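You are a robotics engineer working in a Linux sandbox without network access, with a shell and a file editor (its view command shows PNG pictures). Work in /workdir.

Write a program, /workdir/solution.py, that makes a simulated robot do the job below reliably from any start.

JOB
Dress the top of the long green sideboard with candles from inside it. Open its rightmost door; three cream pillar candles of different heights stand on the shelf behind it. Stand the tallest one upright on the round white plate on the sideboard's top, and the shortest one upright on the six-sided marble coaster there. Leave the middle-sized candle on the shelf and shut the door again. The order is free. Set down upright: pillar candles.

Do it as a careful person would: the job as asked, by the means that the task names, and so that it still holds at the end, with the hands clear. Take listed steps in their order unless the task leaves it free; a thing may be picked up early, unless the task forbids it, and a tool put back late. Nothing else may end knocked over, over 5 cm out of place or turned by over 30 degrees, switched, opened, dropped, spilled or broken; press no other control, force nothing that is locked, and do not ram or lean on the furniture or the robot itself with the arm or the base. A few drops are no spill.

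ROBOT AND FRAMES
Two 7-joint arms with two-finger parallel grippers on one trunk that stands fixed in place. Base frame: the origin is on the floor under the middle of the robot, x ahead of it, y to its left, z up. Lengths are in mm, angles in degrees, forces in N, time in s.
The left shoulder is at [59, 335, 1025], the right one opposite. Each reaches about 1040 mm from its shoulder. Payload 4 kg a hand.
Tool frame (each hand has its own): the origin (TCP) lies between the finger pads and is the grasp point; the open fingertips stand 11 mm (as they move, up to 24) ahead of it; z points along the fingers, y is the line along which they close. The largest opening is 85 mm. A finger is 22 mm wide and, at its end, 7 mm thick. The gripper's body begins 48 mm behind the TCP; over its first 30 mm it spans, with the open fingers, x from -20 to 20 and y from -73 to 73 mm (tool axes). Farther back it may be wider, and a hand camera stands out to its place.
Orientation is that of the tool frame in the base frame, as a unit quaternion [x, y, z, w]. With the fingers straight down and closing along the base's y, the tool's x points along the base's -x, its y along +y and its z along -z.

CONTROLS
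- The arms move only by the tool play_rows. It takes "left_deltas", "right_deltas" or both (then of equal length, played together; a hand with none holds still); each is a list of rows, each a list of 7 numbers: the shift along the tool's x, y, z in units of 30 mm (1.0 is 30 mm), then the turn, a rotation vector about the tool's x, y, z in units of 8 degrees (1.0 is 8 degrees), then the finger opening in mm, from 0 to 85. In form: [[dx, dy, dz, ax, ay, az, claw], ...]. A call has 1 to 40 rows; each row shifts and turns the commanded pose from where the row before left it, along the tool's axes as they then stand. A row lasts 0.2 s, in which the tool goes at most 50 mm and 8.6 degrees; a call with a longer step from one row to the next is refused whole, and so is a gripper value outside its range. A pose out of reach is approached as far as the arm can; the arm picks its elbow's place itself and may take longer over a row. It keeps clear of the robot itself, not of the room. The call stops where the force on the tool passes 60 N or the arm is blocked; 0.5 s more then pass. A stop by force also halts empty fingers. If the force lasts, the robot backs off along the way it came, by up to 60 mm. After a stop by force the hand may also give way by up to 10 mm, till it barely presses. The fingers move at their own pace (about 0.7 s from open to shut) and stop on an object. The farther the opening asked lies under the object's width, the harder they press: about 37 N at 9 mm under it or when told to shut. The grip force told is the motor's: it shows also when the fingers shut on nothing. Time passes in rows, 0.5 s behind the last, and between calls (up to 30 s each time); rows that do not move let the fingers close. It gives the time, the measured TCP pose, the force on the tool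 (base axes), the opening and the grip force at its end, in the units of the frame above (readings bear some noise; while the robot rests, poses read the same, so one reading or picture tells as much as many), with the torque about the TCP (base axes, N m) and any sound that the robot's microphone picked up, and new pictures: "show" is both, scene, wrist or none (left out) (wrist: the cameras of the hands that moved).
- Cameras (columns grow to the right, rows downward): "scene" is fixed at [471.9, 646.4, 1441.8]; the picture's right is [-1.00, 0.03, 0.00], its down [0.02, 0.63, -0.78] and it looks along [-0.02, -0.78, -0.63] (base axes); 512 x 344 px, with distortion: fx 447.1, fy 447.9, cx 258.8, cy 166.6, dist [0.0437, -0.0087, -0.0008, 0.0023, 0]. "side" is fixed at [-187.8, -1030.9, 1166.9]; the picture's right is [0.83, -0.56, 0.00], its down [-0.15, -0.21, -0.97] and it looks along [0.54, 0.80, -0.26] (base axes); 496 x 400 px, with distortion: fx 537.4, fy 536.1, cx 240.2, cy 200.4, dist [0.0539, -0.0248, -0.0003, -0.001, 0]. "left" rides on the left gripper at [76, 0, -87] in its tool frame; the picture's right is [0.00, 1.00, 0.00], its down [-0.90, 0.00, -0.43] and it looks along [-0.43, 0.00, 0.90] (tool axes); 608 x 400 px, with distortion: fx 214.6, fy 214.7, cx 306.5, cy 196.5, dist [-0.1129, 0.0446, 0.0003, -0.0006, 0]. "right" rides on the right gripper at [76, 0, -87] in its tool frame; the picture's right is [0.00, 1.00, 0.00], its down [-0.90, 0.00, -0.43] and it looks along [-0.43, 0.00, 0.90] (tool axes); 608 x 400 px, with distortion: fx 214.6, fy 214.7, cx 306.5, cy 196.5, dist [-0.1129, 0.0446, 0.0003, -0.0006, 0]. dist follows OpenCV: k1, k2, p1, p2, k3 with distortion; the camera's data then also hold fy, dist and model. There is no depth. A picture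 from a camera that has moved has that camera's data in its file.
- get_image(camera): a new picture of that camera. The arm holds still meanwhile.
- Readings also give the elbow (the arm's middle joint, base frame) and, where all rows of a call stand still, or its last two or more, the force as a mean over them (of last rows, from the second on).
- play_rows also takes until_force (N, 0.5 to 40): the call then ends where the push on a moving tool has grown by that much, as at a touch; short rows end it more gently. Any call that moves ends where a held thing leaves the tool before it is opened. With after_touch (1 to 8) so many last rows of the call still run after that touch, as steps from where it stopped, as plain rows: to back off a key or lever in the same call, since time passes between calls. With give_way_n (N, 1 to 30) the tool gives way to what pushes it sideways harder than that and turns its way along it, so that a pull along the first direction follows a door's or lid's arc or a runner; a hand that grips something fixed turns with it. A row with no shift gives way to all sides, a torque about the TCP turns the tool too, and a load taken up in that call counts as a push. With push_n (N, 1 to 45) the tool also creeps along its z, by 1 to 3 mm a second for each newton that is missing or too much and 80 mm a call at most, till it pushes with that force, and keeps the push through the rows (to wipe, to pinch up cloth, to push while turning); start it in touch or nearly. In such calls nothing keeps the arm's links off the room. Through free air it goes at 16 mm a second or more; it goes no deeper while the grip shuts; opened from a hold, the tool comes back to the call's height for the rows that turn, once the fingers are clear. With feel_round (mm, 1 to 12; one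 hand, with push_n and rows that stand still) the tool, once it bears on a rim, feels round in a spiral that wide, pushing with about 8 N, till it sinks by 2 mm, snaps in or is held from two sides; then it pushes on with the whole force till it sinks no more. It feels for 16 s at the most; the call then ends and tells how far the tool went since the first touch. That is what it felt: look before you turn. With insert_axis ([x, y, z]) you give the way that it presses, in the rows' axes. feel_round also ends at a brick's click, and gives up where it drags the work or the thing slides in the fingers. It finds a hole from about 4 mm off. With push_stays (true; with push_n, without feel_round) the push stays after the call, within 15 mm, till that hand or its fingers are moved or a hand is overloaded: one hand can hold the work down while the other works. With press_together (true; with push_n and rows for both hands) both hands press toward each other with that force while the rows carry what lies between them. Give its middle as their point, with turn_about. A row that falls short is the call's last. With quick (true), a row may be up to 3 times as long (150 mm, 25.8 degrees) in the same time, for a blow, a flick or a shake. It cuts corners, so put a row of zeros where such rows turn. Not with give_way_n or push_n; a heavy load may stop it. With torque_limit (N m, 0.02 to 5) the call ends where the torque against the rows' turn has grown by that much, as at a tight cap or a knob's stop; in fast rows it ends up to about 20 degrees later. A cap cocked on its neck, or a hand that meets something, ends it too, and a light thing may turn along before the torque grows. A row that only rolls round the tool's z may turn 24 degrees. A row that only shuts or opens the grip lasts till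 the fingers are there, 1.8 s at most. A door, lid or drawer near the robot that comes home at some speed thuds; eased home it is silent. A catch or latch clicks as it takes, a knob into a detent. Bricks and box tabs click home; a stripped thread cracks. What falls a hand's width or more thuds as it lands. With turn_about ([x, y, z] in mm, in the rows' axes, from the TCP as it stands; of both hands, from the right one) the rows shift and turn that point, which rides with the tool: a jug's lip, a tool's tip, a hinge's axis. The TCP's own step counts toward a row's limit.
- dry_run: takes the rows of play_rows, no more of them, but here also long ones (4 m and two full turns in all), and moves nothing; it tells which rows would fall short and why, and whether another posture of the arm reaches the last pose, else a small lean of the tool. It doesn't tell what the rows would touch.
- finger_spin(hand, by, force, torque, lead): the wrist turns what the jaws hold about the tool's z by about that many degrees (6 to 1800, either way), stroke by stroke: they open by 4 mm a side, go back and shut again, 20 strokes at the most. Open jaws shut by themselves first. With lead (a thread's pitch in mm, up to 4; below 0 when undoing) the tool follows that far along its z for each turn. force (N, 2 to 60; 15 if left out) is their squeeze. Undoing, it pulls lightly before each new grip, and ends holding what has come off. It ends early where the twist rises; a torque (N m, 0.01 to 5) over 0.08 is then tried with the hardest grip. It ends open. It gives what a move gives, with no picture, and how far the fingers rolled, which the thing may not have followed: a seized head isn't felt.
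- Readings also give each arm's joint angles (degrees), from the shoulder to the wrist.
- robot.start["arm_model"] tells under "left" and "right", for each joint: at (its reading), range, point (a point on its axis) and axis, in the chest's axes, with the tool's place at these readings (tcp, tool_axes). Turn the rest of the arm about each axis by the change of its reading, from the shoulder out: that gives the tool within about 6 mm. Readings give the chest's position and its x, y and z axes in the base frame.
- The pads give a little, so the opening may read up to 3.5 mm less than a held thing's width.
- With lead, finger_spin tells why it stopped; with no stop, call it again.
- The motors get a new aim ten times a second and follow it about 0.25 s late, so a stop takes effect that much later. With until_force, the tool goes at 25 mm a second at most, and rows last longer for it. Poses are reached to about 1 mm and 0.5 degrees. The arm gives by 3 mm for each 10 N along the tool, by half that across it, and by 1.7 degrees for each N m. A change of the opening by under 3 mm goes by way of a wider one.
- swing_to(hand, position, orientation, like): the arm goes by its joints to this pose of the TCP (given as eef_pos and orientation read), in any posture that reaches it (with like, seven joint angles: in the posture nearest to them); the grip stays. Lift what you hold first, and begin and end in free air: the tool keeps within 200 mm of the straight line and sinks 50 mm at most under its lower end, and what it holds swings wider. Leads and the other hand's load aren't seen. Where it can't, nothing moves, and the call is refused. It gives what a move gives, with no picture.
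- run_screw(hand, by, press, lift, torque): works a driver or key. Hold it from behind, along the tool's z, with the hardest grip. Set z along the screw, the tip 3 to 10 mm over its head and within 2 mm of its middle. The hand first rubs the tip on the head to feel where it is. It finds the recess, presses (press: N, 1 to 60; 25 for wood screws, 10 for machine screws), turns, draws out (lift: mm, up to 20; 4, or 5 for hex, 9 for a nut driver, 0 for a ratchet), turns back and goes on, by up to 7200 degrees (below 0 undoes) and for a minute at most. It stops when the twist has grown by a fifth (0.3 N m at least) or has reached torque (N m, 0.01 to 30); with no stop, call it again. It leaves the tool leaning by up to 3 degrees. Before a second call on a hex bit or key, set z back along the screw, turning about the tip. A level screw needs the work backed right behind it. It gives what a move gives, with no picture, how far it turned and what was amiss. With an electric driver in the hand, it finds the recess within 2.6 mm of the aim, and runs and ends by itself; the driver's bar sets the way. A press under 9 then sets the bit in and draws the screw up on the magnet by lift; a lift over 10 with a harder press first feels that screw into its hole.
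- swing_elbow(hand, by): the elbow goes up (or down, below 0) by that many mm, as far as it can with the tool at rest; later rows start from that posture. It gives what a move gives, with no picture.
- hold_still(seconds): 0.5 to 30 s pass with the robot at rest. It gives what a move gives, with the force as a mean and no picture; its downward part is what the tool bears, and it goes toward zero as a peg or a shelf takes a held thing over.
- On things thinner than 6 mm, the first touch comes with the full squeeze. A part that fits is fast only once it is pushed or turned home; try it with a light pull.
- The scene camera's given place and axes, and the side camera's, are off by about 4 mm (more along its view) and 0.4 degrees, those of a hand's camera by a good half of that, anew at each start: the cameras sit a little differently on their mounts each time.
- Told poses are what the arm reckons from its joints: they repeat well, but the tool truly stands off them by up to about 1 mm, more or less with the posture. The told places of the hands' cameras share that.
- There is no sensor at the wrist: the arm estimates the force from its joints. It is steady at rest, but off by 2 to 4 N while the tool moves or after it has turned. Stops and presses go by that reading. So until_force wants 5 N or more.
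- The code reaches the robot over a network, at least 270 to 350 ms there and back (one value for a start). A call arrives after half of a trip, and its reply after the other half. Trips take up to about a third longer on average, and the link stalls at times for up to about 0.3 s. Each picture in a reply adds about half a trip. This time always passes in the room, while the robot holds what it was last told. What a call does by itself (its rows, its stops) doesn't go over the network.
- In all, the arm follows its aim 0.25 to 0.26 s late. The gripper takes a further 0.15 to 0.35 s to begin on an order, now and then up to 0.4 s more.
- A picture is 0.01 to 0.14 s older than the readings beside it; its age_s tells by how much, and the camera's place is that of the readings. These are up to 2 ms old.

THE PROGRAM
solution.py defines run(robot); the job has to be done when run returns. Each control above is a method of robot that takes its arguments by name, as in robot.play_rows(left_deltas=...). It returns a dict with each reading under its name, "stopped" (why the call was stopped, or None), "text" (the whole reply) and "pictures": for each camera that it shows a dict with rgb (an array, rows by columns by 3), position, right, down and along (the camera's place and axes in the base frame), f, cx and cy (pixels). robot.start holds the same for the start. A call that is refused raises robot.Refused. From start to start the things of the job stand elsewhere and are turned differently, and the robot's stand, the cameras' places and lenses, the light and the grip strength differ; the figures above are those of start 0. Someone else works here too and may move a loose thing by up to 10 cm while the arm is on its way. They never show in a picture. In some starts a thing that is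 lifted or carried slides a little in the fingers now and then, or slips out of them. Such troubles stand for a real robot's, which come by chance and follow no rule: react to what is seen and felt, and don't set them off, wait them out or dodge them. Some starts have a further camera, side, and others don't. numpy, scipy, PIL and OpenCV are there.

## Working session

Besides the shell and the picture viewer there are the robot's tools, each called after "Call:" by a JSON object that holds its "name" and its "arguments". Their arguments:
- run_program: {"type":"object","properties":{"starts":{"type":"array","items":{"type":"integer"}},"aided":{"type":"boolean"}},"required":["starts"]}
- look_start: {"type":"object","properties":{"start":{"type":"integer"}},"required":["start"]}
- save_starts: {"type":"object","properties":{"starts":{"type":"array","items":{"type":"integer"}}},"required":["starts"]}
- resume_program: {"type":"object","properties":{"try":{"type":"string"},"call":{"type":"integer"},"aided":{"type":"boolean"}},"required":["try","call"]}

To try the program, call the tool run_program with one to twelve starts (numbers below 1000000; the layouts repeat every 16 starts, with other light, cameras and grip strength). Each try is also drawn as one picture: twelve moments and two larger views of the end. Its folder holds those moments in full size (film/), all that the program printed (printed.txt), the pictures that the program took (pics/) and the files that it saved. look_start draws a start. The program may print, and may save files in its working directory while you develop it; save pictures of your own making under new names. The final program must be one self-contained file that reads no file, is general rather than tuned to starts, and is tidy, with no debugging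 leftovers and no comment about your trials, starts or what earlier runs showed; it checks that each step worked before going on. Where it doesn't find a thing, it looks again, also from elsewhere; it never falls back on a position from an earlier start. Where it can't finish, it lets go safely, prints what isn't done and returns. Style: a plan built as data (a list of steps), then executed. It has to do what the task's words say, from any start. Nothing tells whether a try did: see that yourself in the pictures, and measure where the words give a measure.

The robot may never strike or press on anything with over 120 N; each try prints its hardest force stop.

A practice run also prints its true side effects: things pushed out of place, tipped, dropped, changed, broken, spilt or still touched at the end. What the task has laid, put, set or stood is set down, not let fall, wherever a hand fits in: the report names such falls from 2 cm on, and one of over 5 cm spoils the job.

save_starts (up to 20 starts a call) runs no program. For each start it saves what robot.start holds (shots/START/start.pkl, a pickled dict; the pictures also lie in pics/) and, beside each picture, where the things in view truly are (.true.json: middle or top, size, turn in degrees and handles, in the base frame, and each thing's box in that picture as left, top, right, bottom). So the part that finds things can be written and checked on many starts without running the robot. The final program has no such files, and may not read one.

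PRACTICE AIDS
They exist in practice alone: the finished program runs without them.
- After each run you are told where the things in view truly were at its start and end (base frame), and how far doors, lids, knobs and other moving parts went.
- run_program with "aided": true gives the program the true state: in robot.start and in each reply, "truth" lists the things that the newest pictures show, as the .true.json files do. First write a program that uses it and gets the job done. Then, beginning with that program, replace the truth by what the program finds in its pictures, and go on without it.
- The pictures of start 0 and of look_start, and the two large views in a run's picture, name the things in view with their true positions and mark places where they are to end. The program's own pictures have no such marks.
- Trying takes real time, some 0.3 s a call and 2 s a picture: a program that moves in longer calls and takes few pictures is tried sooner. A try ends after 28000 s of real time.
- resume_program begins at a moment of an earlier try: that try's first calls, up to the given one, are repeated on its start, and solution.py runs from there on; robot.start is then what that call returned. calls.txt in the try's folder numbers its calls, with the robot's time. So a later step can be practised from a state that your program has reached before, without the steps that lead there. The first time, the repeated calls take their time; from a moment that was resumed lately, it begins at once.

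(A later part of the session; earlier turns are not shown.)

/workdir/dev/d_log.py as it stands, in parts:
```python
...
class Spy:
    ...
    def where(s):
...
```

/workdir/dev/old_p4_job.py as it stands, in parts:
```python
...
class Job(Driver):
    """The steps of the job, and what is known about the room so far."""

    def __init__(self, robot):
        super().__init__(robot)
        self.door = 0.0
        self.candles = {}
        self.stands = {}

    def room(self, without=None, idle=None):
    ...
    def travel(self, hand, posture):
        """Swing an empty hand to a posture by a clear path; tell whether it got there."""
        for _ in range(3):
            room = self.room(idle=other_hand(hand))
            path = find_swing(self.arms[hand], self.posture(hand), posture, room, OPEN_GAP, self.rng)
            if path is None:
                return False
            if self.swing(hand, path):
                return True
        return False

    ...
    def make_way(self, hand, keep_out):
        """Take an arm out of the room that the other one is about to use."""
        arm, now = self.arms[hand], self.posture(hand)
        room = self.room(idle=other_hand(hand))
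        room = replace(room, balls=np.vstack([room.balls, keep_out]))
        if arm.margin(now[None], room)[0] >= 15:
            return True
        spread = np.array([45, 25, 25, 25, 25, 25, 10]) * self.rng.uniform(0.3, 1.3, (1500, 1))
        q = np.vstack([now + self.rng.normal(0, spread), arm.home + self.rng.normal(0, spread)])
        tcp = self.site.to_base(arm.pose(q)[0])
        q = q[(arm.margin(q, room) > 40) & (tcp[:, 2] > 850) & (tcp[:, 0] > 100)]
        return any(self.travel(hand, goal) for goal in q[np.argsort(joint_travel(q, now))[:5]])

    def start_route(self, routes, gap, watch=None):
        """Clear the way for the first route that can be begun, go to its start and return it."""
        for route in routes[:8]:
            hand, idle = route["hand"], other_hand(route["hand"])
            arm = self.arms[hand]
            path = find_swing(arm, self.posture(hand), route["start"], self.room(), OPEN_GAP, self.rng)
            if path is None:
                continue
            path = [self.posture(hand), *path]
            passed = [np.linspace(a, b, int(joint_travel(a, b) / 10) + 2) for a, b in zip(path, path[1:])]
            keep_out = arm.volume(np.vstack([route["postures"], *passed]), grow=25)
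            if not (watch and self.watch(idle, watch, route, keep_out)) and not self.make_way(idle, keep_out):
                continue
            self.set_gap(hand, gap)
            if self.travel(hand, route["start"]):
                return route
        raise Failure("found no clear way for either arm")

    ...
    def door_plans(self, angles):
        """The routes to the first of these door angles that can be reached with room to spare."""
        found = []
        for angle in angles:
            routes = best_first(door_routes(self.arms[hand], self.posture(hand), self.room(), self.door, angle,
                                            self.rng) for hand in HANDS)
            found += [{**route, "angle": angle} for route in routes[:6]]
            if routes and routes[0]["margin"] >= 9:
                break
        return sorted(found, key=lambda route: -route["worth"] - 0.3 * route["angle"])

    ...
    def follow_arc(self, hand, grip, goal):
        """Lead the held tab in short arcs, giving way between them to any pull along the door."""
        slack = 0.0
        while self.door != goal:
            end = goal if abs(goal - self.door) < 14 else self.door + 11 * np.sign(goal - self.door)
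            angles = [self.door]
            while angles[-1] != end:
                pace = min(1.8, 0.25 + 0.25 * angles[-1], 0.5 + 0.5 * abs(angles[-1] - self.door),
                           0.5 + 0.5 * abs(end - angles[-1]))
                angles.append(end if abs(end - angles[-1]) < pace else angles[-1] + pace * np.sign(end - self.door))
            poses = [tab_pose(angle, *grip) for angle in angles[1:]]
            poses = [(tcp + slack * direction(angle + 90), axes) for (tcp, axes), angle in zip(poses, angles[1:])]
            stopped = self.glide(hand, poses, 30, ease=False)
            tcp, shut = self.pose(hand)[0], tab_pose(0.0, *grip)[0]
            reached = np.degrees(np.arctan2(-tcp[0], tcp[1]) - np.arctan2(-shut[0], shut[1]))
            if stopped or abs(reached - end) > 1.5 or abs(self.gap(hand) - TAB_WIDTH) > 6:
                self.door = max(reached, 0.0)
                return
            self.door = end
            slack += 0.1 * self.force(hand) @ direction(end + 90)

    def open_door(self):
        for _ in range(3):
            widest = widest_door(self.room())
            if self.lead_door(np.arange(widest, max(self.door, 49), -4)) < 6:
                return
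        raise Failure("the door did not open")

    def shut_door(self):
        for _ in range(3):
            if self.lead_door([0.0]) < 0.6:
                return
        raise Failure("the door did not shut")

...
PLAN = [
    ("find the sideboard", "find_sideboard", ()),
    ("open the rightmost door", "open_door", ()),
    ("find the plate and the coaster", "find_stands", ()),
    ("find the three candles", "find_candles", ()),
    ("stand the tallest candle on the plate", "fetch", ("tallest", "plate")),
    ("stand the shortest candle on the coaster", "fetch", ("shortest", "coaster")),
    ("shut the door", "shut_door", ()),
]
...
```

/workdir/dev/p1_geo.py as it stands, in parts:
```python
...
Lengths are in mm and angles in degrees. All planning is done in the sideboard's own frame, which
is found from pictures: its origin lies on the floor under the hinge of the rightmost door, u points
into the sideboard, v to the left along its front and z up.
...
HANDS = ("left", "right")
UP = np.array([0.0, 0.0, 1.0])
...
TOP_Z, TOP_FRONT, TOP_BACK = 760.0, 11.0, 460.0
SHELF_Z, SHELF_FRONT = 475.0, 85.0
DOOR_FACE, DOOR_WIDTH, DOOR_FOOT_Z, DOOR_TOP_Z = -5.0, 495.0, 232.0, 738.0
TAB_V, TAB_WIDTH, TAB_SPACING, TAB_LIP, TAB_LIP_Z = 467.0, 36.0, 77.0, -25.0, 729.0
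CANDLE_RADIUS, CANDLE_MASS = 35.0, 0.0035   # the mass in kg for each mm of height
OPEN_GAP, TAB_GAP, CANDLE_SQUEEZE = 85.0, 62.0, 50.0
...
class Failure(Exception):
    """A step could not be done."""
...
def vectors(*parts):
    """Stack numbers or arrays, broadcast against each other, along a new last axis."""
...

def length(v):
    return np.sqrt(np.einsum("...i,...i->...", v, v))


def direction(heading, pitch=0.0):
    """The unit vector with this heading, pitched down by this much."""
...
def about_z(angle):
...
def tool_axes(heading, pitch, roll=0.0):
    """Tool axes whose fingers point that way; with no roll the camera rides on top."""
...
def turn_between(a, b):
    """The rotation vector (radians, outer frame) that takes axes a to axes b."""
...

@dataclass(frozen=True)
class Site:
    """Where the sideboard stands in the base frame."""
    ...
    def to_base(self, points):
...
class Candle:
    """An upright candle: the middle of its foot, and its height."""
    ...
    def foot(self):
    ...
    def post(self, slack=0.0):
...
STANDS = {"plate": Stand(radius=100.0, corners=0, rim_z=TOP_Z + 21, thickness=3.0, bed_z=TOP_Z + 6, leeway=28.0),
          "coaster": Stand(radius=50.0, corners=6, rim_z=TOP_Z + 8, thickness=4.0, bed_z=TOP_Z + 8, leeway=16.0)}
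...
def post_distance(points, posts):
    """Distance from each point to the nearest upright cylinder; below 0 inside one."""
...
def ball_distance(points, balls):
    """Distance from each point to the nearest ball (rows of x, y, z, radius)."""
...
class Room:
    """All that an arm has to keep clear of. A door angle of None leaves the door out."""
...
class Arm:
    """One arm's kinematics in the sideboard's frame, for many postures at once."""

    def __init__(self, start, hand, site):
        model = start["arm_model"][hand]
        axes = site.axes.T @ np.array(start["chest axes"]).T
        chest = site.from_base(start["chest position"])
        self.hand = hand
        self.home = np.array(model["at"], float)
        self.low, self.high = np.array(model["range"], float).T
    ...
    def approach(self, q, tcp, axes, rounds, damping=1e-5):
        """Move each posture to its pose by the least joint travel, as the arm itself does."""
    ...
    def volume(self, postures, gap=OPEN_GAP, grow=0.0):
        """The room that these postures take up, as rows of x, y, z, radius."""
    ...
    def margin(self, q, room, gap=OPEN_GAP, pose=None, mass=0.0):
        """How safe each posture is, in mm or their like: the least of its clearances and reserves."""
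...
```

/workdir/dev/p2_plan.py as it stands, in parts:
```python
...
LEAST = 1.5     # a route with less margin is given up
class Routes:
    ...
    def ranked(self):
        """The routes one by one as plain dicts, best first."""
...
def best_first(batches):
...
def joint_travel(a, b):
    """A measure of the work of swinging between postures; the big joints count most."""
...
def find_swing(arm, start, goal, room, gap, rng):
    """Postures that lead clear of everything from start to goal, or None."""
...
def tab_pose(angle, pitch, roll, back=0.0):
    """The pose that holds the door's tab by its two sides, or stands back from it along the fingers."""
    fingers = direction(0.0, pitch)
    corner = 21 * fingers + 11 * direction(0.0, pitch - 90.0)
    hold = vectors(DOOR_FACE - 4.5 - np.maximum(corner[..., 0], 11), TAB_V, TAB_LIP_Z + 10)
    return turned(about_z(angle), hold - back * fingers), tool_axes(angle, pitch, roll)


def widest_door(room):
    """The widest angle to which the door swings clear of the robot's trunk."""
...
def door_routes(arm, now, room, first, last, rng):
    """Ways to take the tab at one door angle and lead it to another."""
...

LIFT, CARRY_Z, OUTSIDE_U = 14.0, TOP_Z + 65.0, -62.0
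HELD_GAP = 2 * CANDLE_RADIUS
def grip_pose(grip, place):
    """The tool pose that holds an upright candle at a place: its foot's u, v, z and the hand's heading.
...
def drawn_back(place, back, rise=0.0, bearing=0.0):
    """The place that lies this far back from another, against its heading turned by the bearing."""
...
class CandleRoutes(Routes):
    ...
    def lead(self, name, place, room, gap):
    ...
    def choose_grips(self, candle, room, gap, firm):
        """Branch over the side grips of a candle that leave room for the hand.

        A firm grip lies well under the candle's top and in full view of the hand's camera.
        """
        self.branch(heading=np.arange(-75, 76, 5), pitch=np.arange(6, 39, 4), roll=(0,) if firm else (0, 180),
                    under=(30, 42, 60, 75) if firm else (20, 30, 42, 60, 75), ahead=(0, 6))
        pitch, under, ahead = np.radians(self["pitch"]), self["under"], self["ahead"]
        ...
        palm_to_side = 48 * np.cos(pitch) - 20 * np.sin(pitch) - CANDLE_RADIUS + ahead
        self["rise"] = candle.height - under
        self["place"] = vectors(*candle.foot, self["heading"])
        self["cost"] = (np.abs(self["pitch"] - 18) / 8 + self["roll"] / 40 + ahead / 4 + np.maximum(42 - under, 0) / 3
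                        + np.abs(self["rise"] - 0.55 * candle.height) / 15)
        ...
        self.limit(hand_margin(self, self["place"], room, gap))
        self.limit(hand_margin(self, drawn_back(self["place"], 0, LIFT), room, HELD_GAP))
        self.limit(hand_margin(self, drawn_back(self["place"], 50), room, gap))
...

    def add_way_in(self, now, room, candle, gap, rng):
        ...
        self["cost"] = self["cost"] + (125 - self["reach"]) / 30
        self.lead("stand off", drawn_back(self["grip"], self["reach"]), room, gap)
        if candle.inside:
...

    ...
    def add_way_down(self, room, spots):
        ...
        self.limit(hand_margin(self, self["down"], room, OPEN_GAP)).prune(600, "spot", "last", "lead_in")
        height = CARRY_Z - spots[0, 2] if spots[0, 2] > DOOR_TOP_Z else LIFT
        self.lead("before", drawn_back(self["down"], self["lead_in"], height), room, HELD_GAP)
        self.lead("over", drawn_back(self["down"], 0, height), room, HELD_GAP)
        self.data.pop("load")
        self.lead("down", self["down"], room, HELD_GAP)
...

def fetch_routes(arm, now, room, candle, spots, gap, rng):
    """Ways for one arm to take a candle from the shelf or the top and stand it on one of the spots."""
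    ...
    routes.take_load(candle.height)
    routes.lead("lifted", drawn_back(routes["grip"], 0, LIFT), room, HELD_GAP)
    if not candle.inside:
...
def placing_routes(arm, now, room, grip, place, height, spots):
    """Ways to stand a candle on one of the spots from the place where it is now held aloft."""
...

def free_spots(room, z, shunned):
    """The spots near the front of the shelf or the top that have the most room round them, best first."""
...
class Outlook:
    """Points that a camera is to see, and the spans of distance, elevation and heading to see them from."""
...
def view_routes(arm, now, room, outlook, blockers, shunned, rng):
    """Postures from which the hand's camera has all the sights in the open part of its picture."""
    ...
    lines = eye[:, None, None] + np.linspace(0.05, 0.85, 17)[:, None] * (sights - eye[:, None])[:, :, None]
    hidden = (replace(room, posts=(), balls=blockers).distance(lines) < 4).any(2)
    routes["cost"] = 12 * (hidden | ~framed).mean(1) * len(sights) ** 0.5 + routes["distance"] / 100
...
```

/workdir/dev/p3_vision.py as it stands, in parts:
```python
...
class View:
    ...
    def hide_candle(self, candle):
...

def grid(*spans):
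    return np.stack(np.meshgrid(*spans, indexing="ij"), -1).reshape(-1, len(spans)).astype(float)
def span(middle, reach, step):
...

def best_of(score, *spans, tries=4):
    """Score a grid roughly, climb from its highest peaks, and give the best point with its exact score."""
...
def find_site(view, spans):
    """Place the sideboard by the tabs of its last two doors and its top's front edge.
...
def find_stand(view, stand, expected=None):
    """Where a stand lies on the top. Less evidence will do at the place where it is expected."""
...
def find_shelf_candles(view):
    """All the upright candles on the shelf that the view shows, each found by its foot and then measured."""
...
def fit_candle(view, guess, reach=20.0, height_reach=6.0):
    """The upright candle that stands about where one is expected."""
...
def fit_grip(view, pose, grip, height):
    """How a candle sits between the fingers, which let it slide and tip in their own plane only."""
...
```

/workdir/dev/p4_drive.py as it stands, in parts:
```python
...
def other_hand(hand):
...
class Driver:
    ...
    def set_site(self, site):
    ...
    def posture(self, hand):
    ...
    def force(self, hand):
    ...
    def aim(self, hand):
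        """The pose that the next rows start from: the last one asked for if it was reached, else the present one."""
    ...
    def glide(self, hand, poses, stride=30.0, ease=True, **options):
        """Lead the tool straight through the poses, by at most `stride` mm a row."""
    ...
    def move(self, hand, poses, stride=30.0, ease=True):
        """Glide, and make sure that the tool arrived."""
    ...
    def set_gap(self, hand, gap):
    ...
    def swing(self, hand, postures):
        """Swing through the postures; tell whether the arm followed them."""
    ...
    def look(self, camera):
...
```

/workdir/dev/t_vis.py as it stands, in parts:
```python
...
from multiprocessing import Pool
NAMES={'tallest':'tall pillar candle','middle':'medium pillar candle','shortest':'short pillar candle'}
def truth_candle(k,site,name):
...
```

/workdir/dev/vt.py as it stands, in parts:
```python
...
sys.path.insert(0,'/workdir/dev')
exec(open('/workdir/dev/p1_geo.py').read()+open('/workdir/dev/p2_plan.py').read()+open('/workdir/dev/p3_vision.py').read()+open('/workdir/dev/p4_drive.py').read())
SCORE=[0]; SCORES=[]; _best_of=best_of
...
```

```bash
cd /workdir/dev; python3 - <<'EOF'
def sub(f, a, b):
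    s=open(f).read(); assert s.count(a)==1, (f,a,s.count(a)); open(f,'w').write(s.replace(a,b))
f='p2_plan.py'
sub(f,'DOOR_FACE - 4.5 - np.maximum','DOOR_FACE - 5.5 - np.maximum')
sub(f,'LIFT, CARRY_Z, OUTSIDE_U = 14.0, TOP_Z + 65.0, -62.0','LIFT, BLIND_LIFT, CARRY_Z, OUTSIDE_U = 14.0, 26.0, TOP_Z + 65.0, -62.0')
sub(f,'''        self["place"] = vectors(*candle.foot, self["heading"])
''','''        self["lift"] = np.where(self["roll"], BLIND_LIFT, LIFT)
        self["place"] = vectors(*candle.foot, self["heading"])
''')
sub(f,'+ ahead / 4 +','+ ahead / 2 +')
sub(f,'drawn_back(self["place"], 0, LIFT), room, HELD_GAP))','drawn_back(self["place"], 0, self["lift"]), room, HELD_GAP))')
sub(f,'''        height = CARRY_Z - spots[0, 2] if spots[0, 2] > DOOR_TOP_Z else LIFT
        self.lead("before", drawn_back(self["down"], self["lead_in"], height), room, HELD_GAP)
        self.lead("over", drawn_back(self["down"], 0, height), room, HELD_GAP)
''','''        self["height"] = CARRY_Z - self["down"][:, 2] if spots[0, 2] > DOOR_TOP_Z else self["lift"]
        self.lead("before", drawn_back(self["down"], self["lead_in"], self["height"]), room, HELD_GAP)
        self.lead("over", drawn_back(self["down"], 0, self["height"]), room, HELD_GAP)
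''')
sub(f,'routes.lead("lifted", drawn_back(routes["grip"], 0, LIFT), room, HELD_GAP)','routes.lead("lifted", drawn_back(routes["grip"], 0, routes["lift"]), room, HELD_GAP)')
s=open(f).read(); i=s.index('def free_spots'); j=s.index('@dataclass(frozen=True)\nclass Outlook')
s=s[:i]+'''def free_spots(room, shunned):
    """The spots near the shelf's front that have the most room round them, best first."""
    spots = grid((SHELF_FRONT + 52, SHELF_FRONT + 85), np.arange(70, 480, 30), (SHELF_Z,))
    gaps = [post_distance(spots + 4 * UP, room.posts), spots[:, 1], 540 - spots[:, 1]]
    if room.balls is not None:
        gaps += [ball_distance(spots + z * UP, room.balls) for z in (20, 60, 100)]
    roominess = np.minimum.reduce(gaps) * (length(spots - shunned) > 40)
    best = np.argsort(-roominess)[:6]
    return spots[best[roominess[best] > CANDLE_RADIUS + 8]]


'''+s[j:]
s=s.replace('replace(room, posts=(), balls=blockers)','replace(room, balls=blockers)')
open(f,'w').write(s)
# grid and span are plain geometry
s=open('p3_vision.py').read(); i=s.index('def grid('); j=s.index('def best_of'); part=s[i:j]
open('p3_vision.py','w').write((s[:i]+s[j:]).rstrip()+'\n')
sub('p1_geo.py','def length(v):',part+'def length(v):')
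EOF
cat > p5_job.py <<'EOF'


# ---------------------------------------------------------------- the job

CANDLES = ("tallest", "middle", "shortest")
DOOR_OUTLOOK = Outlook(vectors(0.0, TAB_V + np.array([-250, 0, 200]), DOOR_TOP_Z), (260, 380), (45, 75), (-40, 40))
TOP_OUTLOOK = Outlook(vectors(150.0, np.array([20, 260, 500]), TOP_Z), (330, 480), (50, 80), (-70, 70))
SHELF_OUTLOOK = Outlook(vectors(190.0, np.array([70, 280, 470]), SHELF_Z + 60), (300, 430), (16, 32), (-25, 25))


def stand_outlook(stand, at):
    sights = vectors(*at, stand.rim_z) + stand.radius * direction(np.arange(0, 360, 60))
    return Outlook(sights, (260, 560), (28, 65), (-110, 110))


class Job(Driver):
    """The steps of the job, and what is known about the room so far."""

    def __init__(self, robot):
        super().__init__(robot)
        self.door = 0.0
        self.candles = {}
        self.stands = {}
        self.middle_home = None

    def room(self, without=(), idle=None, slack=0.0):
        """The room as now known, less some candles and with an idle arm in it."""
        posts = [candle.post(slack) for name, candle in self.candles.items() if name not in without]
        posts += [(*at, STANDS[name].radius, TOP_Z, STANDS[name].rim_z) for name, at in self.stands.items()]
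        return Room(self.site, self.door, tuple(posts), self.volume(idle, 10) if idle else None)

    def room_for(self, hand, keep_out):
        room = self.room(idle=other_hand(hand))
        return replace(room, balls=np.vstack([room.balls, *keep_out]))

    # Getting an arm somewhere.

    def travel(self, hand, posture, gap=OPEN_GAP):
        """Swing an empty hand to a posture by a clear path; tell whether it got there."""
        for _ in range(3):
            now, room = self.posture(hand), self.room(idle=other_hand(hand))
            there = joint_travel(now, posture) < 8
            path = [] if there else find_swing(self.arms[hand], now, posture, room, OPEN_GAP, self.rng)
            if path is None:
                return False
            self.set_gap(hand, gap)
            if self.swing(hand, path):
                return True
        return False

    def take_post(self, hands, outlook, shunned=(), keep_out=(), blockers=None):
        """Bring the camera of one of the hands to an outlook; tell which hand, or None."""
        batches = []
        for hand in hands:
            room = self.room_for(hand, keep_out)
            batches.append(view_routes(self.arms[hand], self.posture(hand), room, outlook,
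                                       room.balls if blockers is None else blockers, shunned, self.rng))
        for route in best_first(batches)[:6]:
            if self.travel(route["hand"], route["start"]):
                return route["hand"]
        return None

    def search(self, what, find, outlook, first=(), hands=HANDS):
        """What `find` makes of the first picture that shows the thing, taken here and then elsewhere."""
        shunned = []
        for camera in (*first, *[None] * 5):
            camera = camera or self.take_post(hands, outlook, shunned)
            if camera:
                view = self.look(camera)
                found = find(view)
                if found is not None:
                    return found
                shunned.append(view.eye)
        raise Failure(f"could not find {what}")

    def make_way(self, hand, keep_out):
        """Take an arm out of the room that the other one is about to use."""
        arm, now, room = self.arms[hand], self.posture(hand), self.room_for(hand, [keep_out])
        if arm.margin(now[None], replace(room, posts=(), door=None))[0] >= 10:
            return True
        spread = np.array([45, 25, 25, 25, 25, 25, 10]) * self.rng.uniform(0.3, 1.3, (1500, 1))
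        q = np.vstack([now + self.rng.normal(0, spread), arm.home + self.rng.normal(0, spread)])
        tcp = self.site.to_base(arm.pose(q)[0])
        q = q[(arm.margin(q, room) > 40) & (tcp[:, 2] > 850) & (tcp[:, 0] > 100)]
        return any(self.travel(hand, goal) for goal in q[np.argsort(joint_travel(q, now))[:5]])

    def start_route(self, routes, watched=None):
        """Clear the way for the first route that can be begun, go to its start and return it."""
        for route in routes[:8]:
            hand, idle = route["hand"], other_hand(route["hand"])
            arm = self.arms[hand]
            path = find_swing(arm, self.posture(hand), route["start"], self.room(), OPEN_GAP, self.rng)
            if path is None:
                continue
            path = [self.posture(hand), *path]
            passed = [np.linspace(a, b, int(joint_travel(a, b) / 10) + 2) for a, b in zip(path, path[1:])]
            keep_out = arm.volume(np.vstack([route["postures"], *passed]), grow=25)
            if (watched and self.watch(idle, watched, route, keep_out)) or self.make_way(idle, keep_out):
                if self.travel(hand, route["start"], route["gap"]):
                    return route
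        return None

    def watch(self, hand, name, route, keep_out):
        """Post a hand where it sees a stand while the other hand's candle hovers over it."""
        worker = self.arms[route["hand"]]
        hover = worker.approach(route["q"][None], *grip_pose(route, route["over"]), 4)
        load = [(*(route["over"][:3] + z * UP), CANDLE_RADIUS) for z in (20, 60, 100)]
        outlook = stand_outlook(STANDS[name], self.stands[name])
        return self.take_post([hand], outlook, (), [keep_out], np.vstack([worker.volume(hover), *load]))

    def rest(self):
        """Take the empty hands back to where they began; one may have to wait for the other."""
        for hand in (*HANDS, *HANDS):
            if hand not in self.loads:
                self.travel(hand, self.arms[hand].home)

    # The sideboard and its door.

    def first_views(self):
        """The pictures of the start, and then more with the hands turned to look farther off."""
        for camera in (*HANDS, "scene"):
            yield self.view(self.robot.start["pictures"][camera], camera)
        for heading in (0, -35, 35):
            for hand in HANDS:
                self.move(hand, [(self.pose(hand)[0], tool_axes(heading, 72, 180))])
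                yield self.look(hand)

    def find_sideboard(self):
        anywhere = span(600, 400, 9), span(50, 600, 9), span(0, 75, 15)
        close_by = span(0, 40, 6), span(TAB_V + TAB_SPACING / 2, 40, 6), span(0, 4, 4)
        site = next(filter(None, (find_site(view, anywhere) for view in self.first_views())), None)
        if site is None:
            raise Failure("could not find the sideboard")
        self.set_site(site)
        self.set_site(self.search("the rightmost door", lambda view: find_site(view, close_by), DOOR_OUTLOOK))

    def door_plans(self, angles):
        """The routes to the first of these door angles that can be reached with room to spare."""
        found = []
        for angle in angles:
            routes = best_first(door_routes(self.arms[hand], self.posture(hand), self.room(), self.door, angle,
                                            self.rng) for hand in HANDS)
            found += [{**route, "angle": angle} for route in routes[:6]]
            if routes and routes[0]["margin"] >= 9:
                break
        return sorted(found, key=lambda route: -route["worth"] - 0.3 * route["angle"])

    def see_door(self, hand):
        sights = vectors(0.0, TAB_V + np.array([-150, 0, 30]), DOOR_TOP_Z) @ about_z(self.door).T
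        self.door = self.search("the door's tab", find_door, Outlook(sights, (220, 360), (55, 85), (-60, 120)),
                                [hand], [hand])

    def lead_door(self, angles):
        """Take the tab, lead the door round its hinge and let go; tell how far it stands from its goal."""
        route = self.start_route(self.door_plans(angles))
        if route is None:
            raise Failure("neither arm has a clear way to the door's tab")
        hand, grip, planned = route["hand"], (route["pitch"], route["roll"]), self.door
        self.see_door(hand)
        if abs(self.door - planned) > 3 or not self.travel(hand, route["start"], TAB_GAP):
            return np.inf
        try:
            if self.take_tab(hand, grip):
                self.follow_arc(hand, grip, route["angle"])
        finally:
            self.set_gap(hand, TAB_GAP)
            tcp, axes = self.pose(hand)
            self.move(hand, [(tcp - 75 * axes[:, 2], axes)], 15)
        self.see_door(hand)
        return abs(self.door - route["angle"])

    def take_tab(self, hand, grip):
        """Lower the fingers round the tab, farther out where they meet the door's edge, and grip it."""
        for _ in range(3):
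            self.move(hand, [tab_pose(self.door, *grip, 25)], 20)
            if not self.glide(hand, [tab_pose(self.door, *grip)], 4, until_force=12):
                return abs(self.set_gap(hand, 0.0) - TAB_WIDTH) < 6
            self.door += 0.4
        return False

    def follow_arc(self, hand, grip, goal):
        """Lead the held tab in short arcs, giving way between them to any pull along the door."""
        slack, last = 0.0, max(goal, min(self.door, 2.0))

        def held(angle):
            tcp, axes = tab_pose(angle, *grip)
            return tcp + slack * direction(angle + 90), axes

        while self.door != last:
            sense = np.sign(last - self.door)
            end = last if abs(last - self.door) < 14 else self.door + 11 * sense
            angles = [self.door]
            while angles[-1] != end:
                pace = min(1.8, 0.25 + 0.25 * abs(angles[-1]), 0.5 + 0.5 * abs(angles[-1] - self.door),
                           0.5 + 0.5 * abs(end - angles[-1]))
                angles.append(end if abs(end - angles[-1]) < pace else angles[-1] + pace * sense)
            stopped = self.glide(hand, [held(angle) for angle in angles[1:]], 30, ease=False)
            tcp, shut = self.pose(hand)[0], tab_pose(0.0, *grip)[0]
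            reached = np.degrees(np.arctan2(-tcp[0], tcp[1]) - np.arctan2(-shut[0], shut[1]))
            if stopped or abs(reached - end) > 1.5 or abs(self.gap(hand) - TAB_WIDTH) > 7:
                self.door = max(reached, 0.0)
                return
            self.door = end
            slack += 0.1 * self.force(hand) @ direction(end + 90)
        if goal == 0:
            self.glide(hand, [held(-1.5)], 1.5, ease=False, until_force=10)
            self.door = 0.0

    def open_door(self):
        for _ in range(4):
            widest = widest_door(self.room())
            if self.lead_door(np.arange(widest, min(max(self.door, 50), widest) - 1, -4)) < 6:
                return
        raise Failure("the door did not open")

    def shut_door(self):
        for _ in range(4):
            if self.lead_door([0.0]) < 1.2:
                return
        raise Failure("the door did not shut")

    # The candles and their stands.

    def find_stands(self):
        found = {}

        def find(view):
            for name, stand in STANDS.items():
                at = find_stand(view, stand)
                if at is not None:
                    found[name] = at
            return found if len(found) == len(STANDS) else None

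        self.stands = self.search("the plate and the coaster", find, TOP_OUTLOOK)

    def spot_on(self, stand):
        return np.r_[self.stands[stand], STANDS[stand].bed_z]

    def see_stand(self, name, first, hands=HANDS):
        """Look anew where a stand is, and give the spot on it for a candle's foot."""
        def find(view):
            for candle in self.candles.values():
                if not candle.inside:
                    view.hide_candle(candle)
            return find_stand(view, STANDS[name], self.stands[name])

        self.stands[name] = self.search(f"the {name}", find, stand_outlook(STANDS[name], self.stands[name]),
                                        first, hands)
        return self.spot_on(name)

    def find_candles(self):
        """Find the candles that stand on the shelf, and tell them apart by their heights."""
        names, seen = [name for name in CANDLES if name not in self.candles or self.candles[name].inside], []

        def tell_apart(candles):
            named = dict(zip(names, sorted(candles, key=lambda candle: -candle.height)))
            heights = [candle.height for candle in named.values()]
            known = [self.candles.get(name, candle).height for name, candle in named.items()]
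            fits = len(candles) == len(names) and np.all(np.diff(heights) < -10) and np.allclose(heights, known, 0, 8)
            return named if fits else None

        def find(view):
            found = find_shelf_candles(view)
            seen[:] = found + [old for old in seen if all(length(old.foot - new.foot) > 50 for new in found)]
            return tell_apart(found) or tell_apart(seen)

        self.candles.update(self.search("the candles on the shelf", find, SHELF_OUTLOOK))

    def is_placed(self, name, stand, first):
        """Look whether a candle stands upright in the middle of a stand."""
        candle = self.candles[name]
        outlook = Outlook(candle.foot + np.outer((0, 0.5, 1), UP) * candle.height, (280, 430), (25, 55), (-70, 70))
        self.candles[name] = self.search(f"the {name} candle on the top", lambda view: fit_candle(view, candle, 30),
                                         outlook, first)
        return length(self.candles[name].foot - self.see_stand(stand, first)) < STANDS[stand].leeway

    def routes_for(self, name, spots, slack=0.0, without=()):
        """Both arms' routes for a candle to one of the spots, best first; with slack they may brush others."""
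        gap, least = (HELD_GAP + 9, LEAST) if slack else (OPEN_GAP, 4.0)
        room = self.room((name, *without), slack=slack)
        routes = best_first(fetch_routes(self.arms[hand], self.posture(hand), room, self.candles[name], spots, gap,
                                         self.rng) for hand in HANDS if len(spots))
        return [route for route in routes if route["margin"] >= least
                and (name != "middle" or abs(route["last"] - route["heading"]) <= 10)]

    def choices(self, name, stand):
        """Errands that get a candle to its stand or nearer to it, as (routes, candle, stand), best first.

        Going straight there is better than first bringing the candle to a roomier spot on the shelf,
        and either is better than brushing a neighbour. The last resort is to set the middle one aside.
        """
        candle, goal = self.candles[name], self.spot_on(stand)[None]
        for slack in SLACKS:
            yield self.routes_for(name, goal, slack), name, stand
            if candle.inside:
                yield self.routes_for(name, free_spots(self.room([name]), candle.foot), slack), name, None
        for wanted in self.routes_for(name, goal, without=["middle"])[:1] if candle.inside else ():
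            room = replace(self.room(["middle"]), balls=self.arms[wanted["hand"]].volume(wanted["postures"]))
            for slack in SLACKS:
                yield self.routes_for("middle", free_spots(room, self.candles["middle"].foot), slack), "middle", None

    def run_errand(self, choices):
        """Do the first errand that can be begun; tell which hand did it and what went wrong, if anything."""
        for routes, name, stand in choices:
            route = self.start_route(routes, stand)
            if route is not None:
                break
        else:
            raise Failure("neither arm has a clear way for the candle")
        if name == "middle" and self.middle_home is None:
            self.middle_home = self.candles[name].foot
        errand, trouble = Errand(self, route, name, stand), None
        try:
            errand.run()
        except Failure as failure:
            trouble = failure
            errand.turn_back()
        if self.candles[name].inside:
            self.find_candles()
        return errand.hand, trouble

    def fetch(self, name, stand):
        """Stand a candle on a stand, starting afresh whenever something changes on the way."""
        if name not in self.candles:
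            self.find_candles()
        for _ in range(8):
            hand, trouble = self.run_errand(self.choices(name, stand))
            if not self.candles[name].inside and self.is_placed(name, stand, (hand, other_hand(hand))):
                return
        raise Failure(trouble or "it does not stand in the middle")

    def restore_middle(self):
        """Put the middle candle back where it stood, if it had to be set aside."""
        for _ in range(4):
            if self.middle_home is None or length(self.candles["middle"].foot - self.middle_home) < 30:
                return
            spots = self.middle_home + np.array([(0, 0, 0), (-18, 0, 0), (0, 18, 0), (0, -18, 0)])
            self.run_errand((self.routes_for("middle", spots, slack), "middle", None) for slack in SLACKS)
        raise Failure("it is not back in its place")


class Errand:
    """One hand's trip with one candle, to a stand or, with no stand, to another spot on the shelf."""

    def __init__(self, job, route, name, stand):
        self.job, self.route, self.name, self.stand = job, route, name, stand
        self.hand = route["hand"]
        self.height = job.candles[name].height
        self.grip = {key: route[key] for key in ("rise", "ahead", "pitch", "roll")}
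        self.place = route["entry"]
        self.trail = [job.pose(self.hand)]
        self.taken_at = None

    def run(self):
        self.close_in()
        self.lift()
        for leg in ("drawn", "outside", "raised") if self.stand else ("drawn", "before", "over"):
            if leg in self.route:
                self.go(self.route[leg], 25)
        place = self.hover() if self.stand else self.route["down"]
        self.set_down(place, OPEN_GAP if self.stand else self.route["gap"])
        self.withdraw(place)

    def go(self, place, stride):
        pose = grip_pose(self.grip, place)
        self.job.move(self.hand, [pose], stride)
        self.place = place
        self.trail.append(pose)

    def holds(self):
        return self.job.asked_gap[self.hand] < HELD_GAP and abs(self.job.gap(self.hand) - HELD_GAP) < 6

    def close_in(self):
        """Bring the open fingers round the candle in short steps, with a look before each."""
        job, route, planned = self.job, self.route, self.job.candles[self.name]
        count = int(length(route["entry"] - route["stand off"]) / 60) + 2
        places = [*np.linspace(route["entry"], route["stand off"], count)[1:],
                  *(drawn_back(route["grip"], back) for back in (85, 50, 0) if back < route["reach"])]
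        for place in places:
            seen = fit_candle(job.look(self.hand), job.candles[self.name])
            if seen is None or length(seen.foot - planned.foot) > 12:
                raise Failure(f"the {self.name} candle is not where it was")
            job.candles[self.name] = replace(seen, height=self.height)
            self.go(place + np.r_[seen.foot - planned.foot, 0.0], 15)

    def lift(self):
        """Grip the candle and lift it; where it slides in the fingers, grip it anew."""
        job, place, planned = self.job, self.place, self.grip
        self.taken_at = len(self.trail), place
        for tries_left in (2, 1, 0):
            job.set_gap(self.hand, CANDLE_SQUEEZE)
            if not self.holds():
                raise Failure("the fingers closed on no candle")
            self.go(drawn_back(place, 0, self.route["lift"]), 8)
            self.check_grip()
            if not tries_left or self.grip["rise"] - planned["rise"] < 0.5 * self.route["lift"]:
                return
            self.set_down(place, self.route["gap"])
            self.grip = planned
            self.go(place, 8)

    def check_grip(self):
        """See how the candle now sits between the fingers; a camera under the hand cannot."""
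        if not self.holds():
            raise Failure(f"the {self.name} candle slipped from the fingers")
        self.note_load()
        if not self.grip["roll"]:
            view, pose = self.job.look(self.hand), self.job.pose(self.hand)
            self.grip = fit_grip(view, pose, self.grip, self.height) or self.grip
            self.note_load()

    def note_load(self):
        centres = vectors(self.grip["ahead"], 0.0, np.linspace(15, self.height - 15, 5) - self.grip["rise"])
        self.job.loads[self.hand] = centres @ tool_axes(0.0, self.grip["pitch"], self.grip["roll"])

    def hover(self):
        """Bring the candle upright over the stand as that now lies, and give the place to set it down."""
        job, idle = self.job, other_hand(self.hand)
        arm, spot = job.arms[self.hand], job.spot_on(self.stand)
        self.check_grip()
        for _ in range(4):
            routes = placing_routes(arm, job.posture(self.hand), job.room([self.name]), self.grip, self.place,
                                    self.height, spot[None])
            route = next(routes.ranked(), None)
            if route is None or not job.make_way(idle, arm.volume(route["postures"], grow=20)):
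                raise Failure(f"the {self.hand} arm has no clear way to the {self.stand}")
            for leg in ("before", "over") if route["lead_in"] else ("over",):
                self.go(route[leg], 20)
            spot = job.see_stand(self.stand, [idle], [idle])
            self.check_grip()
            place = np.r_[spot, route["last"]]
            over = drawn_back(place, 0, CARRY_Z - spot[2])
            (tcp, axes), (now, now_axes) = grip_pose(self.grip, over), job.pose(self.hand)
            if length(tcp - now) < 20 and np.degrees(length(turn_between(now_axes, axes))) < 6:
                self.go(drawn_back(over, 0, -15), 10)
                return place
        raise Failure(f"the {self.stand} does not stay in one place")

    def set_down(self, place, gap):
        """Lower the candle till something bears it, and only then open the fingers."""
        job = self.job
        expected = grip_pose(self.grip, place)[0][2]
        for _ in range(4):
            tcp, axes = job.aim(self.hand)
            touched = job.glide(self.hand, [(vectors(*tcp[:2], expected - 14), axes)], 2.5, ease=False, until_force=8)
            reached = job.pose(self.hand)[0][2]
            if not touched or not self.holds() or reached < expected + 3 or tcp[2] - reached < 2:
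                break
        if not touched:
            raise Failure(f"nothing bears the {self.name} candle")
        job.set_gap(self.hand, gap)
        job.loads.pop(self.hand, None)
        job.candles[self.name] = Candle(*place[:3], self.height)

    def withdraw(self, place):
        """Draw the open fingers back from a candle just set down."""
        tcp, axes = self.job.pose(self.hand)
        self.trail = [(tcp + drawn_back(place, 110, LIFT)[:3] - place[:3], axes)]
        self.job.move(self.hand, self.trail, 15)

    def turn_back(self):
        """Go back along the trail. A candle that is still held is put where it was taken, or else down here."""
        job = self.job
        if self.holds():
            count, place = self.taken_at
            try:
                for pose in self.trail[:count - 1:-1]:
                    job.move(self.hand, [pose], 15)
                del self.trail[count:]
                self.set_down(place, self.route["gap"])
            except Failure:
                self.let_go()
        job.loads.pop(self.hand, None)
        job.set_gap(self.hand, self.route["gap"])
        for pose in self.trail[::-1]:
            job.move(self.hand, [pose], 20)

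    def let_go(self):
        """Set the candle down on the shelf or the top right under it, where there is room."""
        tcp, axes = self.job.pose(self.hand)
        heading = np.degrees(np.arctan2(axes[1, 2], axes[0, 2]))
        z, front = (TOP_Z, TOP_FRONT) if tcp[2] > TOP_Z else (SHELF_Z, SHELF_FRONT)
        place = np.r_[(tcp + self.grip["ahead"] * direction(heading))[:2], z, heading]
        if place[0] < front + CANDLE_RADIUS / 2:
            raise Failure(f"the {self.hand} hand keeps the {self.name} candle, which would fall here")
        self.set_down(place, self.route["gap"])
        self.withdraw(place)


# ---------------------------------------------------------------- the plan

@dataclass(frozen=True)
class Step:
    """A step of the plan. Later steps need a vital one; one that may wait is tried again after the next."""
    words: str
    action: object
    arguments: tuple = ()
    vital: bool = False
    may_wait: bool = False


PLAN = [
    Step("find the sideboard", Job.find_sideboard, vital=True),
    Step("find the plate and the coaster", Job.find_stands, vital=True),
    Step("open the rightmost door", Job.open_door, vital=True),
    Step("find the three candles", Job.find_candles),
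    Step("stand the tallest candle on the plate", Job.fetch, ("tallest", "plate"), may_wait=True),
    Step("stand the shortest candle on the coaster", Job.fetch, ("shortest", "coaster")),
    Step("leave the middle-sized candle in its place", Job.restore_middle),
    Step("shut the door", Job.shut_door),
    Step("take the hands clear", Job.rest),
]


def run(robot):
    job, steps = Job(robot), list(PLAN)
    while steps:
        step = steps.pop(0)
        try:
            step.action(job, *step.arguments)
        except Failure as failure:
            if step.may_wait and not job.loads:
                steps.insert(1, replace(step, may_wait=False))
                continue
            print(f"Not done: {step.words} ({failure}).")
            if step.vital or job.loads:
                break
    for step in steps:
        print(f"Not done: {step.words}.")
EOF
python3 - <<'EOF'
f='/workdir/dev/p5_job.py'; s=open(f).read()
s=s.replace('CANDLES = ("tallest", "middle", "shortest")\n','CANDLES = ("tallest", "middle", "shortest")\nSLACKS = (0.0, 7.0)   # how far a route may reach into a neighbouring candle, which then gives way\n')
s=s.lstrip('\n'); open(f,'w').write('\n\n'+s)
EOF
head -c 50 p2_plan.py | od -c | head -2; head -c 20 p3_vision.py | od -c | head -1;  head -c 20 p4_drive.py | od -c | head -1; tail -c 20 p4_drive.py | od -c | tail -2
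cat > build.sh <<'EOF'
#!/bin/bash
cd /workdir/dev
python3 - "$@" <<'PY'
import sys
parts=[open(f).read().strip('\n') for f in ['p1_geo.py','p2_plan.py','p3_vision.py','p4_drive.py','p5_job.py']+sys.argv[1:]]
open('../solution.py','w').write('\n\n\n'.join(parts)+'\n')
compile(open('../solution.py').read(),'s','exec')
PY
wc -l ../solution.py
EOF
chmod +x build.sh; ./build.sh d_log.py
```

```text
0000000  \n   #       -   -   -   -   -   -   -   -   -   -   -   -   -
0000020   -   -   -   -   -   -   -   -   -   -   -   -   -   -   -   -
0000000  \n   #       -   -   -   -   -   -   -   -   -   -   -   -   -
0000000  \n   #       -   -   -   -   -   -   -   -   -   -   -   -   -
0000020   i   e   w  \n
0000024
1652 ../solution.py
```

Call:
{"name": "run_program", "arguments": {"starts": [6,7,9,10,11,12], "aided": true}}

```text
start 6: the program ran to its end; ended at 300 s after 115 calls; force stops 0; side effects: none; picture: runs/012_start6/film.png
truly, at the start (base frame, mm): fourth sideboard door middle [650.0, 80.0, 484.0], turned to 0.0 degrees (shut 0.0, open 108.0); side plate middle [747.0, 102.0, 770.0], turned -43.0 degrees; marble coaster middle [715.0, 396.0, 764.0], turned 162.0 degrees; bowl price tag middle [594.0, 451.0, 862.0], turned to -0.0 degrees (shut -2.0, open 150.0); right marble lamp middle [817.0, 294.0, 1143.0], turned -45.0 degrees; right lamp price tag middle [776.0, 253.0, 1151.0], turned to -0.0 degrees (shut -2.0, open 150.0); onyx bowl middle [392.0, 671.0, 866.0], turned -45.0 degrees; painting price tag middle [862.0, 570.0, 846.0], turned to 0.0 degrees (shut -2.0, open 150.0)
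truly, at the end (base frame, mm): fourth sideboard door middle [650.0, 80.0, 484.0], turned to -0.0 degrees (shut 0.0, open 108.0); tall pillar candle middle [743.0, 105.0, 836.0], turned -32.0 degrees; side plate middle [747.0, 102.0, 770.0], turned -43.0 degrees; short pillar candle middle [717.0, 390.0, 805.0], turned -158.0 degrees; marble coaster middle [715.0, 396.0, 764.0], turned 162.0 degrees; bowl price tag middle [594.0, 451.0, 862.0], turned to -0.0 degrees (shut -2.0, open 150.0); right marble lamp middle [817.0, 294.0, 1143.0], turned -45.0 degrees; right lamp price tag middle [776.0, 253.0, 1151.0], turned to -0.0 degrees (shut -2.0, open 150.0); onyx bowl middle [392.0, 671.0, 866.0], turned -45.0 degrees; painting price tag middle [862.0, 570.0, 846.0], turned to 0.0 degrees (shut -2.0, open 150.0)
truly, parts that move: fourth sideboard door turns from 0 (shut) to 108 (open) degrees: 0 at the start, 0 to 90.5 on the way, -0 at the end; bowl price tag turns from -2 (shut) to 150 (open) degrees: -0 at the start, -0 to -0 on the way, -0 at the end; right lamp price tag turns from -2 (shut) to 150 (open) degrees: -0 at the start, -0 to -0 on the way, -0 at the end; painting price tag turns from -2 (shut) to 150 (open) degrees: 0 at the start, 0 to 0 on the way, 0 at the end; third sideboard door turns from 0 (shut) to 100 (open) degrees: 0 at the start, 0 to 0 on the way, 0 at the end; furniture polish spray trigger turns from 0 (shut) to 20 (open) degrees: -0 at the start, -0 to -0 on the way, -0 at the end

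start 7: the program ran to its end; ended at 311 s after 115 calls; force stops 0; side effects: none; picture: runs/012_start7/film.png
truly, at the start (base frame, mm): fourth sideboard door middle [650.0, 80.0, 484.0], turned to 0.0 degrees (shut 0.0, open 108.0); side plate middle [843.0, 54.0, 770.0], turned 126.0 degrees; marble coaster middle [665.0, 370.0, 764.0], turned 24.0 degrees; bowl price tag middle [595.0, 451.0, 862.0], turned to -0.0 degrees (shut -2.0, open 150.0); right lamp price tag middle [776.0, 253.0, 1151.0], turned to -0.0 degrees (shut -2.0, open 150.0); right marble lamp middle [817.0, 293.0, 1143.0], turned -45.0 degrees; right marble lamp knob middle [793.0, 269.0, 1288.0], turned to 90.0 degrees (shut 0.0, open 90.0)
truly, at the end (base frame, mm): fourth sideboard door middle [650.0, 80.0, 484.0], turned to 0.0 degrees (shut 0.0, open 108.0); tall pillar candle middle [841.0, 49.0, 836.0], turned 53.0 degrees; side plate middle [843.0, 54.0, 770.0], turned 126.0 degrees; short pillar candle middle [667.0, 367.0, 805.0], turned -33.0 degrees; marble coaster middle [665.0, 370.0, 764.0], turned 24.0 degrees; bowl price tag middle [595.0, 451.0, 862.0], turned to -0.0 degrees (shut -2.0, open 150.0); right lamp price tag middle [776.0, 253.0, 1151.0], turned to -0.0 degrees (shut -2.0, open 150.0); right marble lamp middle [817.0, 293.0, 1143.0], turned -45.0 degrees; right marble lamp knob middle [793.0, 269.0, 1288.0], turned to 90.0 degrees (shut 0.0, open 90.0)
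truly, parts that move: fourth sideboard door turns from 0 (shut) to 108 (open) degrees: 0 at the start, 0 to 90 on the way, 0 at the end; bowl price tag turns from -2 (shut) to 150 (open) degrees: -0 at the start, -0 to -0 on the way, -0 at the end; right lamp price tag turns from -2 (shut) to 150 (open) degrees: -0 at the start, -0 to -0 on the way, -0 at the end; right marble lamp knob turns from 0 (shut) to 90 (open) degrees: 90 at the start, 90 to 90 on the way, 90 at the end; painting price tag turns from -2 (shut) to 150 (open) degrees: 0 at the start, 0 to 0 on the way, 0 at the end; third sideboard door turns from 0 (shut) to 100 (open) degrees: 0 at the start, 0 to 0 on the way, 0 at the end

start 9: the program ran to its end; ended at 373 s after 144 calls; force stops 0; side effects: none; picture: runs/012_start9/film.png
truly, at the start (base frame, mm): fourth sideboard door middle [646.0, -297.0, 484.0], turned to 0.0 degrees (shut 0.0, open 108.0); side plate middle [627.0, -520.0, 770.0], turned -51.0 degrees; marble coaster middle [772.0, -310.0, 764.0], turned 108.0 degrees; right lamp price tag middle [819.0, -423.0, 1151.0], turned to -0.0 degrees (shut -2.0, open 150.0); right marble lamp middle [859.0, -463.0, 1143.0], turned -135.0 degrees
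truly, at the end (base frame, mm): fourth sideboard door middle [646.0, -297.0, 484.0], turned to -0.0 degrees (shut 0.0, open 108.0); tall pillar candle middle [629.0, -517.0, 836.0], turned 128.0 degrees; side plate middle [627.0, -520.0, 770.0], turned -51.0 degrees; short pillar candle middle [770.0, -303.0, 805.0], turned 50.0 degrees; marble coaster middle [772.0, -310.0, 764.0], turned 108.0 degrees; right lamp price tag middle [819.0, -423.0, 1151.0], turned to -0.0 degrees (shut -2.0, open 150.0); right marble lamp middle [859.0, -463.0, 1143.0], turned -135.0 degrees
truly, parts that move: fourth sideboard door turns from 0 (shut) to 108 (open) degrees: 0 at the start, 0 to 65.8 on the way, -0 at the end; right lamp price tag turns from -2 (shut) to 150 (open) degrees: -0 at the start, -0 to -0 on the way, -0 at the end; bowl price tag turns from -2 (shut) to 150 (open) degrees: -0 at the start, -0 to -0 on the way, -0 at the end; third sideboard door turns from 0 (shut) to 100 (open) degrees: 0 at the start, 0 to 0 on the way, 0 at the end; painting price tag turns from -2 (shut) to 150 (open) degrees: 0 at the start, 0 to 0 on the way, 0 at the end

start 10: the program ran to its end; ended at 277 s after 112 calls; force stops 0; side effects: none; picture: runs/012_start10/film.png
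truly, at the start (base frame, mm): fourth sideboard door middle [667.0, -53.0, 484.0], turned to 0.0 degrees (shut 0.0, open 108.0); side plate middle [759.0, -194.0, 770.0], turned -4.0 degrees; marble coaster middle [886.0, 114.0, 764.0], turned -81.0 degrees
truly, at the end (base frame, mm): fourth sideboard door middle [667.0, -53.0, 484.0], turned to -0.0 degrees (shut 0.0, open 108.0); tall pillar candle middle [760.0, -196.0, 836.0], turned 156.0 degrees; side plate middle [759.0, -194.0, 770.0], turned -4.0 degrees; short pillar candle middle [885.0, 116.0, 805.0], turned 100.0 degrees; marble coaster middle [886.0, 114.0, 764.0], turned -81.0 degrees
truly, parts that move: fourth sideboard door turns from 0 (shut) to 108 (open) degrees: 0 at the start, 0 to 69.2 on the way, -0 at the end; bowl price tag turns from -2 (shut) to 150 (open) degrees: -0 at the start, -0 to -0 on the way, -0 at the end; right lamp price tag turns from -2 (shut) to 150 (open) degrees: -0 at the start, -0 to -0 on the way, -0 at the end; third sideboard door turns from 0 (shut) to 100 (open) degrees: 0 at the start, 0 to 0 on the way, 0 at the end; painting price tag turns from -2 (shut) to 150 (open) degrees: 0 at the start, 0 to 0 on the way, 0 at the end

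start 11: the program ran to its end; ended at 128 s after 51 calls; force stops 0; side effects: pillar is still touched; picture: runs/012_start11/film.png
truly, at the start (base frame, mm): fourth sideboard door middle [650.0, 80.0, 484.0], turned to 0.0 degrees (shut 0.0, open 108.0); side plate middle [902.0, 93.0, 770.0], turned -128.0 degrees; marble coaster middle [675.0, 164.0, 764.0], turned 18.0 degrees; bowl price tag middle [595.0, 451.0, 862.0], turned to -0.0 degrees (shut -2.0, open 150.0); right marble lamp middle [817.0, 293.0, 1143.0], turned -45.0 degrees; right lamp price tag middle [776.0, 253.0, 1151.0], turned to -0.0 degrees (shut -2.0, open 150.0); onyx bowl middle [392.0, 671.0, 866.0], turned -45.0 degrees; painting price tag middle [862.0, 569.0, 846.0], turned to 0.0 degrees (shut -2.0, open 150.0)
truly, at the end (base frame, mm): fourth sideboard door middle [644.0, -267.0, 484.0], turned to 89.7 degrees (shut 0.0, open 108.0); tall pillar candle middle [802.0, 142.0, 553.0], turned 177.0 degrees; side plate middle [902.0, 93.0, 770.0], turned -128.0 degrees; short pillar candle middle [626.0, 365.0, 512.0], turned -132.0 degrees; marble coaster middle [675.0, 164.0, 764.0], turned 18.0 degrees; medium pillar candle middle [757.0, 233.0, 525.0], turned -45.0 degrees; right marble lamp cord middle [988.0, 417.0, 428.0]; right marble lamp middle [817.0, 293.0, 1143.0], turned -45.0 degrees; polishing sponge middle [1156.0, -385.0, 816.0]
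truly, parts that move: fourth sideboard door turns from 0 (shut) to 108 (open) degrees: 0 at the start, 0 to 89.7 on the way, 89.7 at the end; bowl price tag turns from -2 (shut) to 150 (open) degrees: -0 at the start, -0 to -0 on the way, -0 at the end; right lamp price tag turns from -2 (shut) to 150 (open) degrees: -0 at the start, -0 to -0 on the way, -0 at the end; painting price tag turns from -2 (shut) to 150 (open) degrees: 0 at the start, 0 to 0 on the way, 0 at the end; third sideboard door turns from 0 (shut) to 100 (open) degrees: 0 at the start, 0 to 0 on the way, 0 at the end
Not done: stand the tallest candle on the plate (nothing bears the tallest candle).
Not done: stand the shortest candle on the coaster.
Not done: leave the middle-sized candle in its place.
Not done: shut the door.
Not done: take the hands clear.

start 12: the program ran to its end; ended at 273 s after 114 calls; force stops 0; side effects: none; picture: runs/012_start12/film.png
truly, at the start (base frame, mm): fourth sideboard door middle [580.0, 80.0, 484.0], turned to 0.0 degrees (shut 0.0, open 108.0); side plate middle [783.0, 63.0, 770.0], turned 42.0 degrees; marble coaster middle [543.0, 187.0, 764.0], turned 61.0 degrees; right lamp price tag middle [705.0, 253.0, 1151.0], turned to -0.0 degrees (shut -2.0, open 150.0); right marble lamp middle [746.0, 293.0, 1143.0], turned -45.0 degrees; bowl price tag middle [524.0, 451.0, 862.0], turned to -0.0 degrees (shut -2.0, open 150.0)
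truly, at the end (base frame, mm): fourth sideboard door middle [580.0, 80.0, 484.0], turned to -0.0 degrees (shut 0.0, open 108.0); tall pillar candle middle [786.0, 66.0, 836.0], turned -97.0 degrees; side plate middle [783.0, 63.0, 770.0], turned 42.0 degrees; short pillar candle middle [546.0, 190.0, 805.0], turned -56.0 degrees; marble coaster middle [543.0, 187.0, 764.0], turned 61.0 degrees; right lamp price tag middle [705.0, 253.0, 1151.0], turned to -0.0 degrees (shut -2.0, open 150.0); right marble lamp middle [746.0, 293.0, 1143.0], turned -45.0 degrees; bowl price tag middle [524.0, 451.0, 862.0], turned to -0.0 degrees (shut -2.0, open 150.0)
truly, parts that move: fourth sideboard door turns from 0 (shut) to 108 (open) degrees: 0 at the start, 0 to 81.9 on the way, -0 at the end; right lamp price tag turns from -2 (shut) to 150 (open) degrees: -0 at the start, -0 to -0 on the way, -0 at the end; bowl price tag turns from -2 (shut) to 150 (open) degrees: -0 at the start, -0 to -0 on the way, -0 at the end; third sideboard door turns from 0 (shut) to 100 (open) degrees: 0 at the start, 0 to 0 on the way, 0 at the end
```

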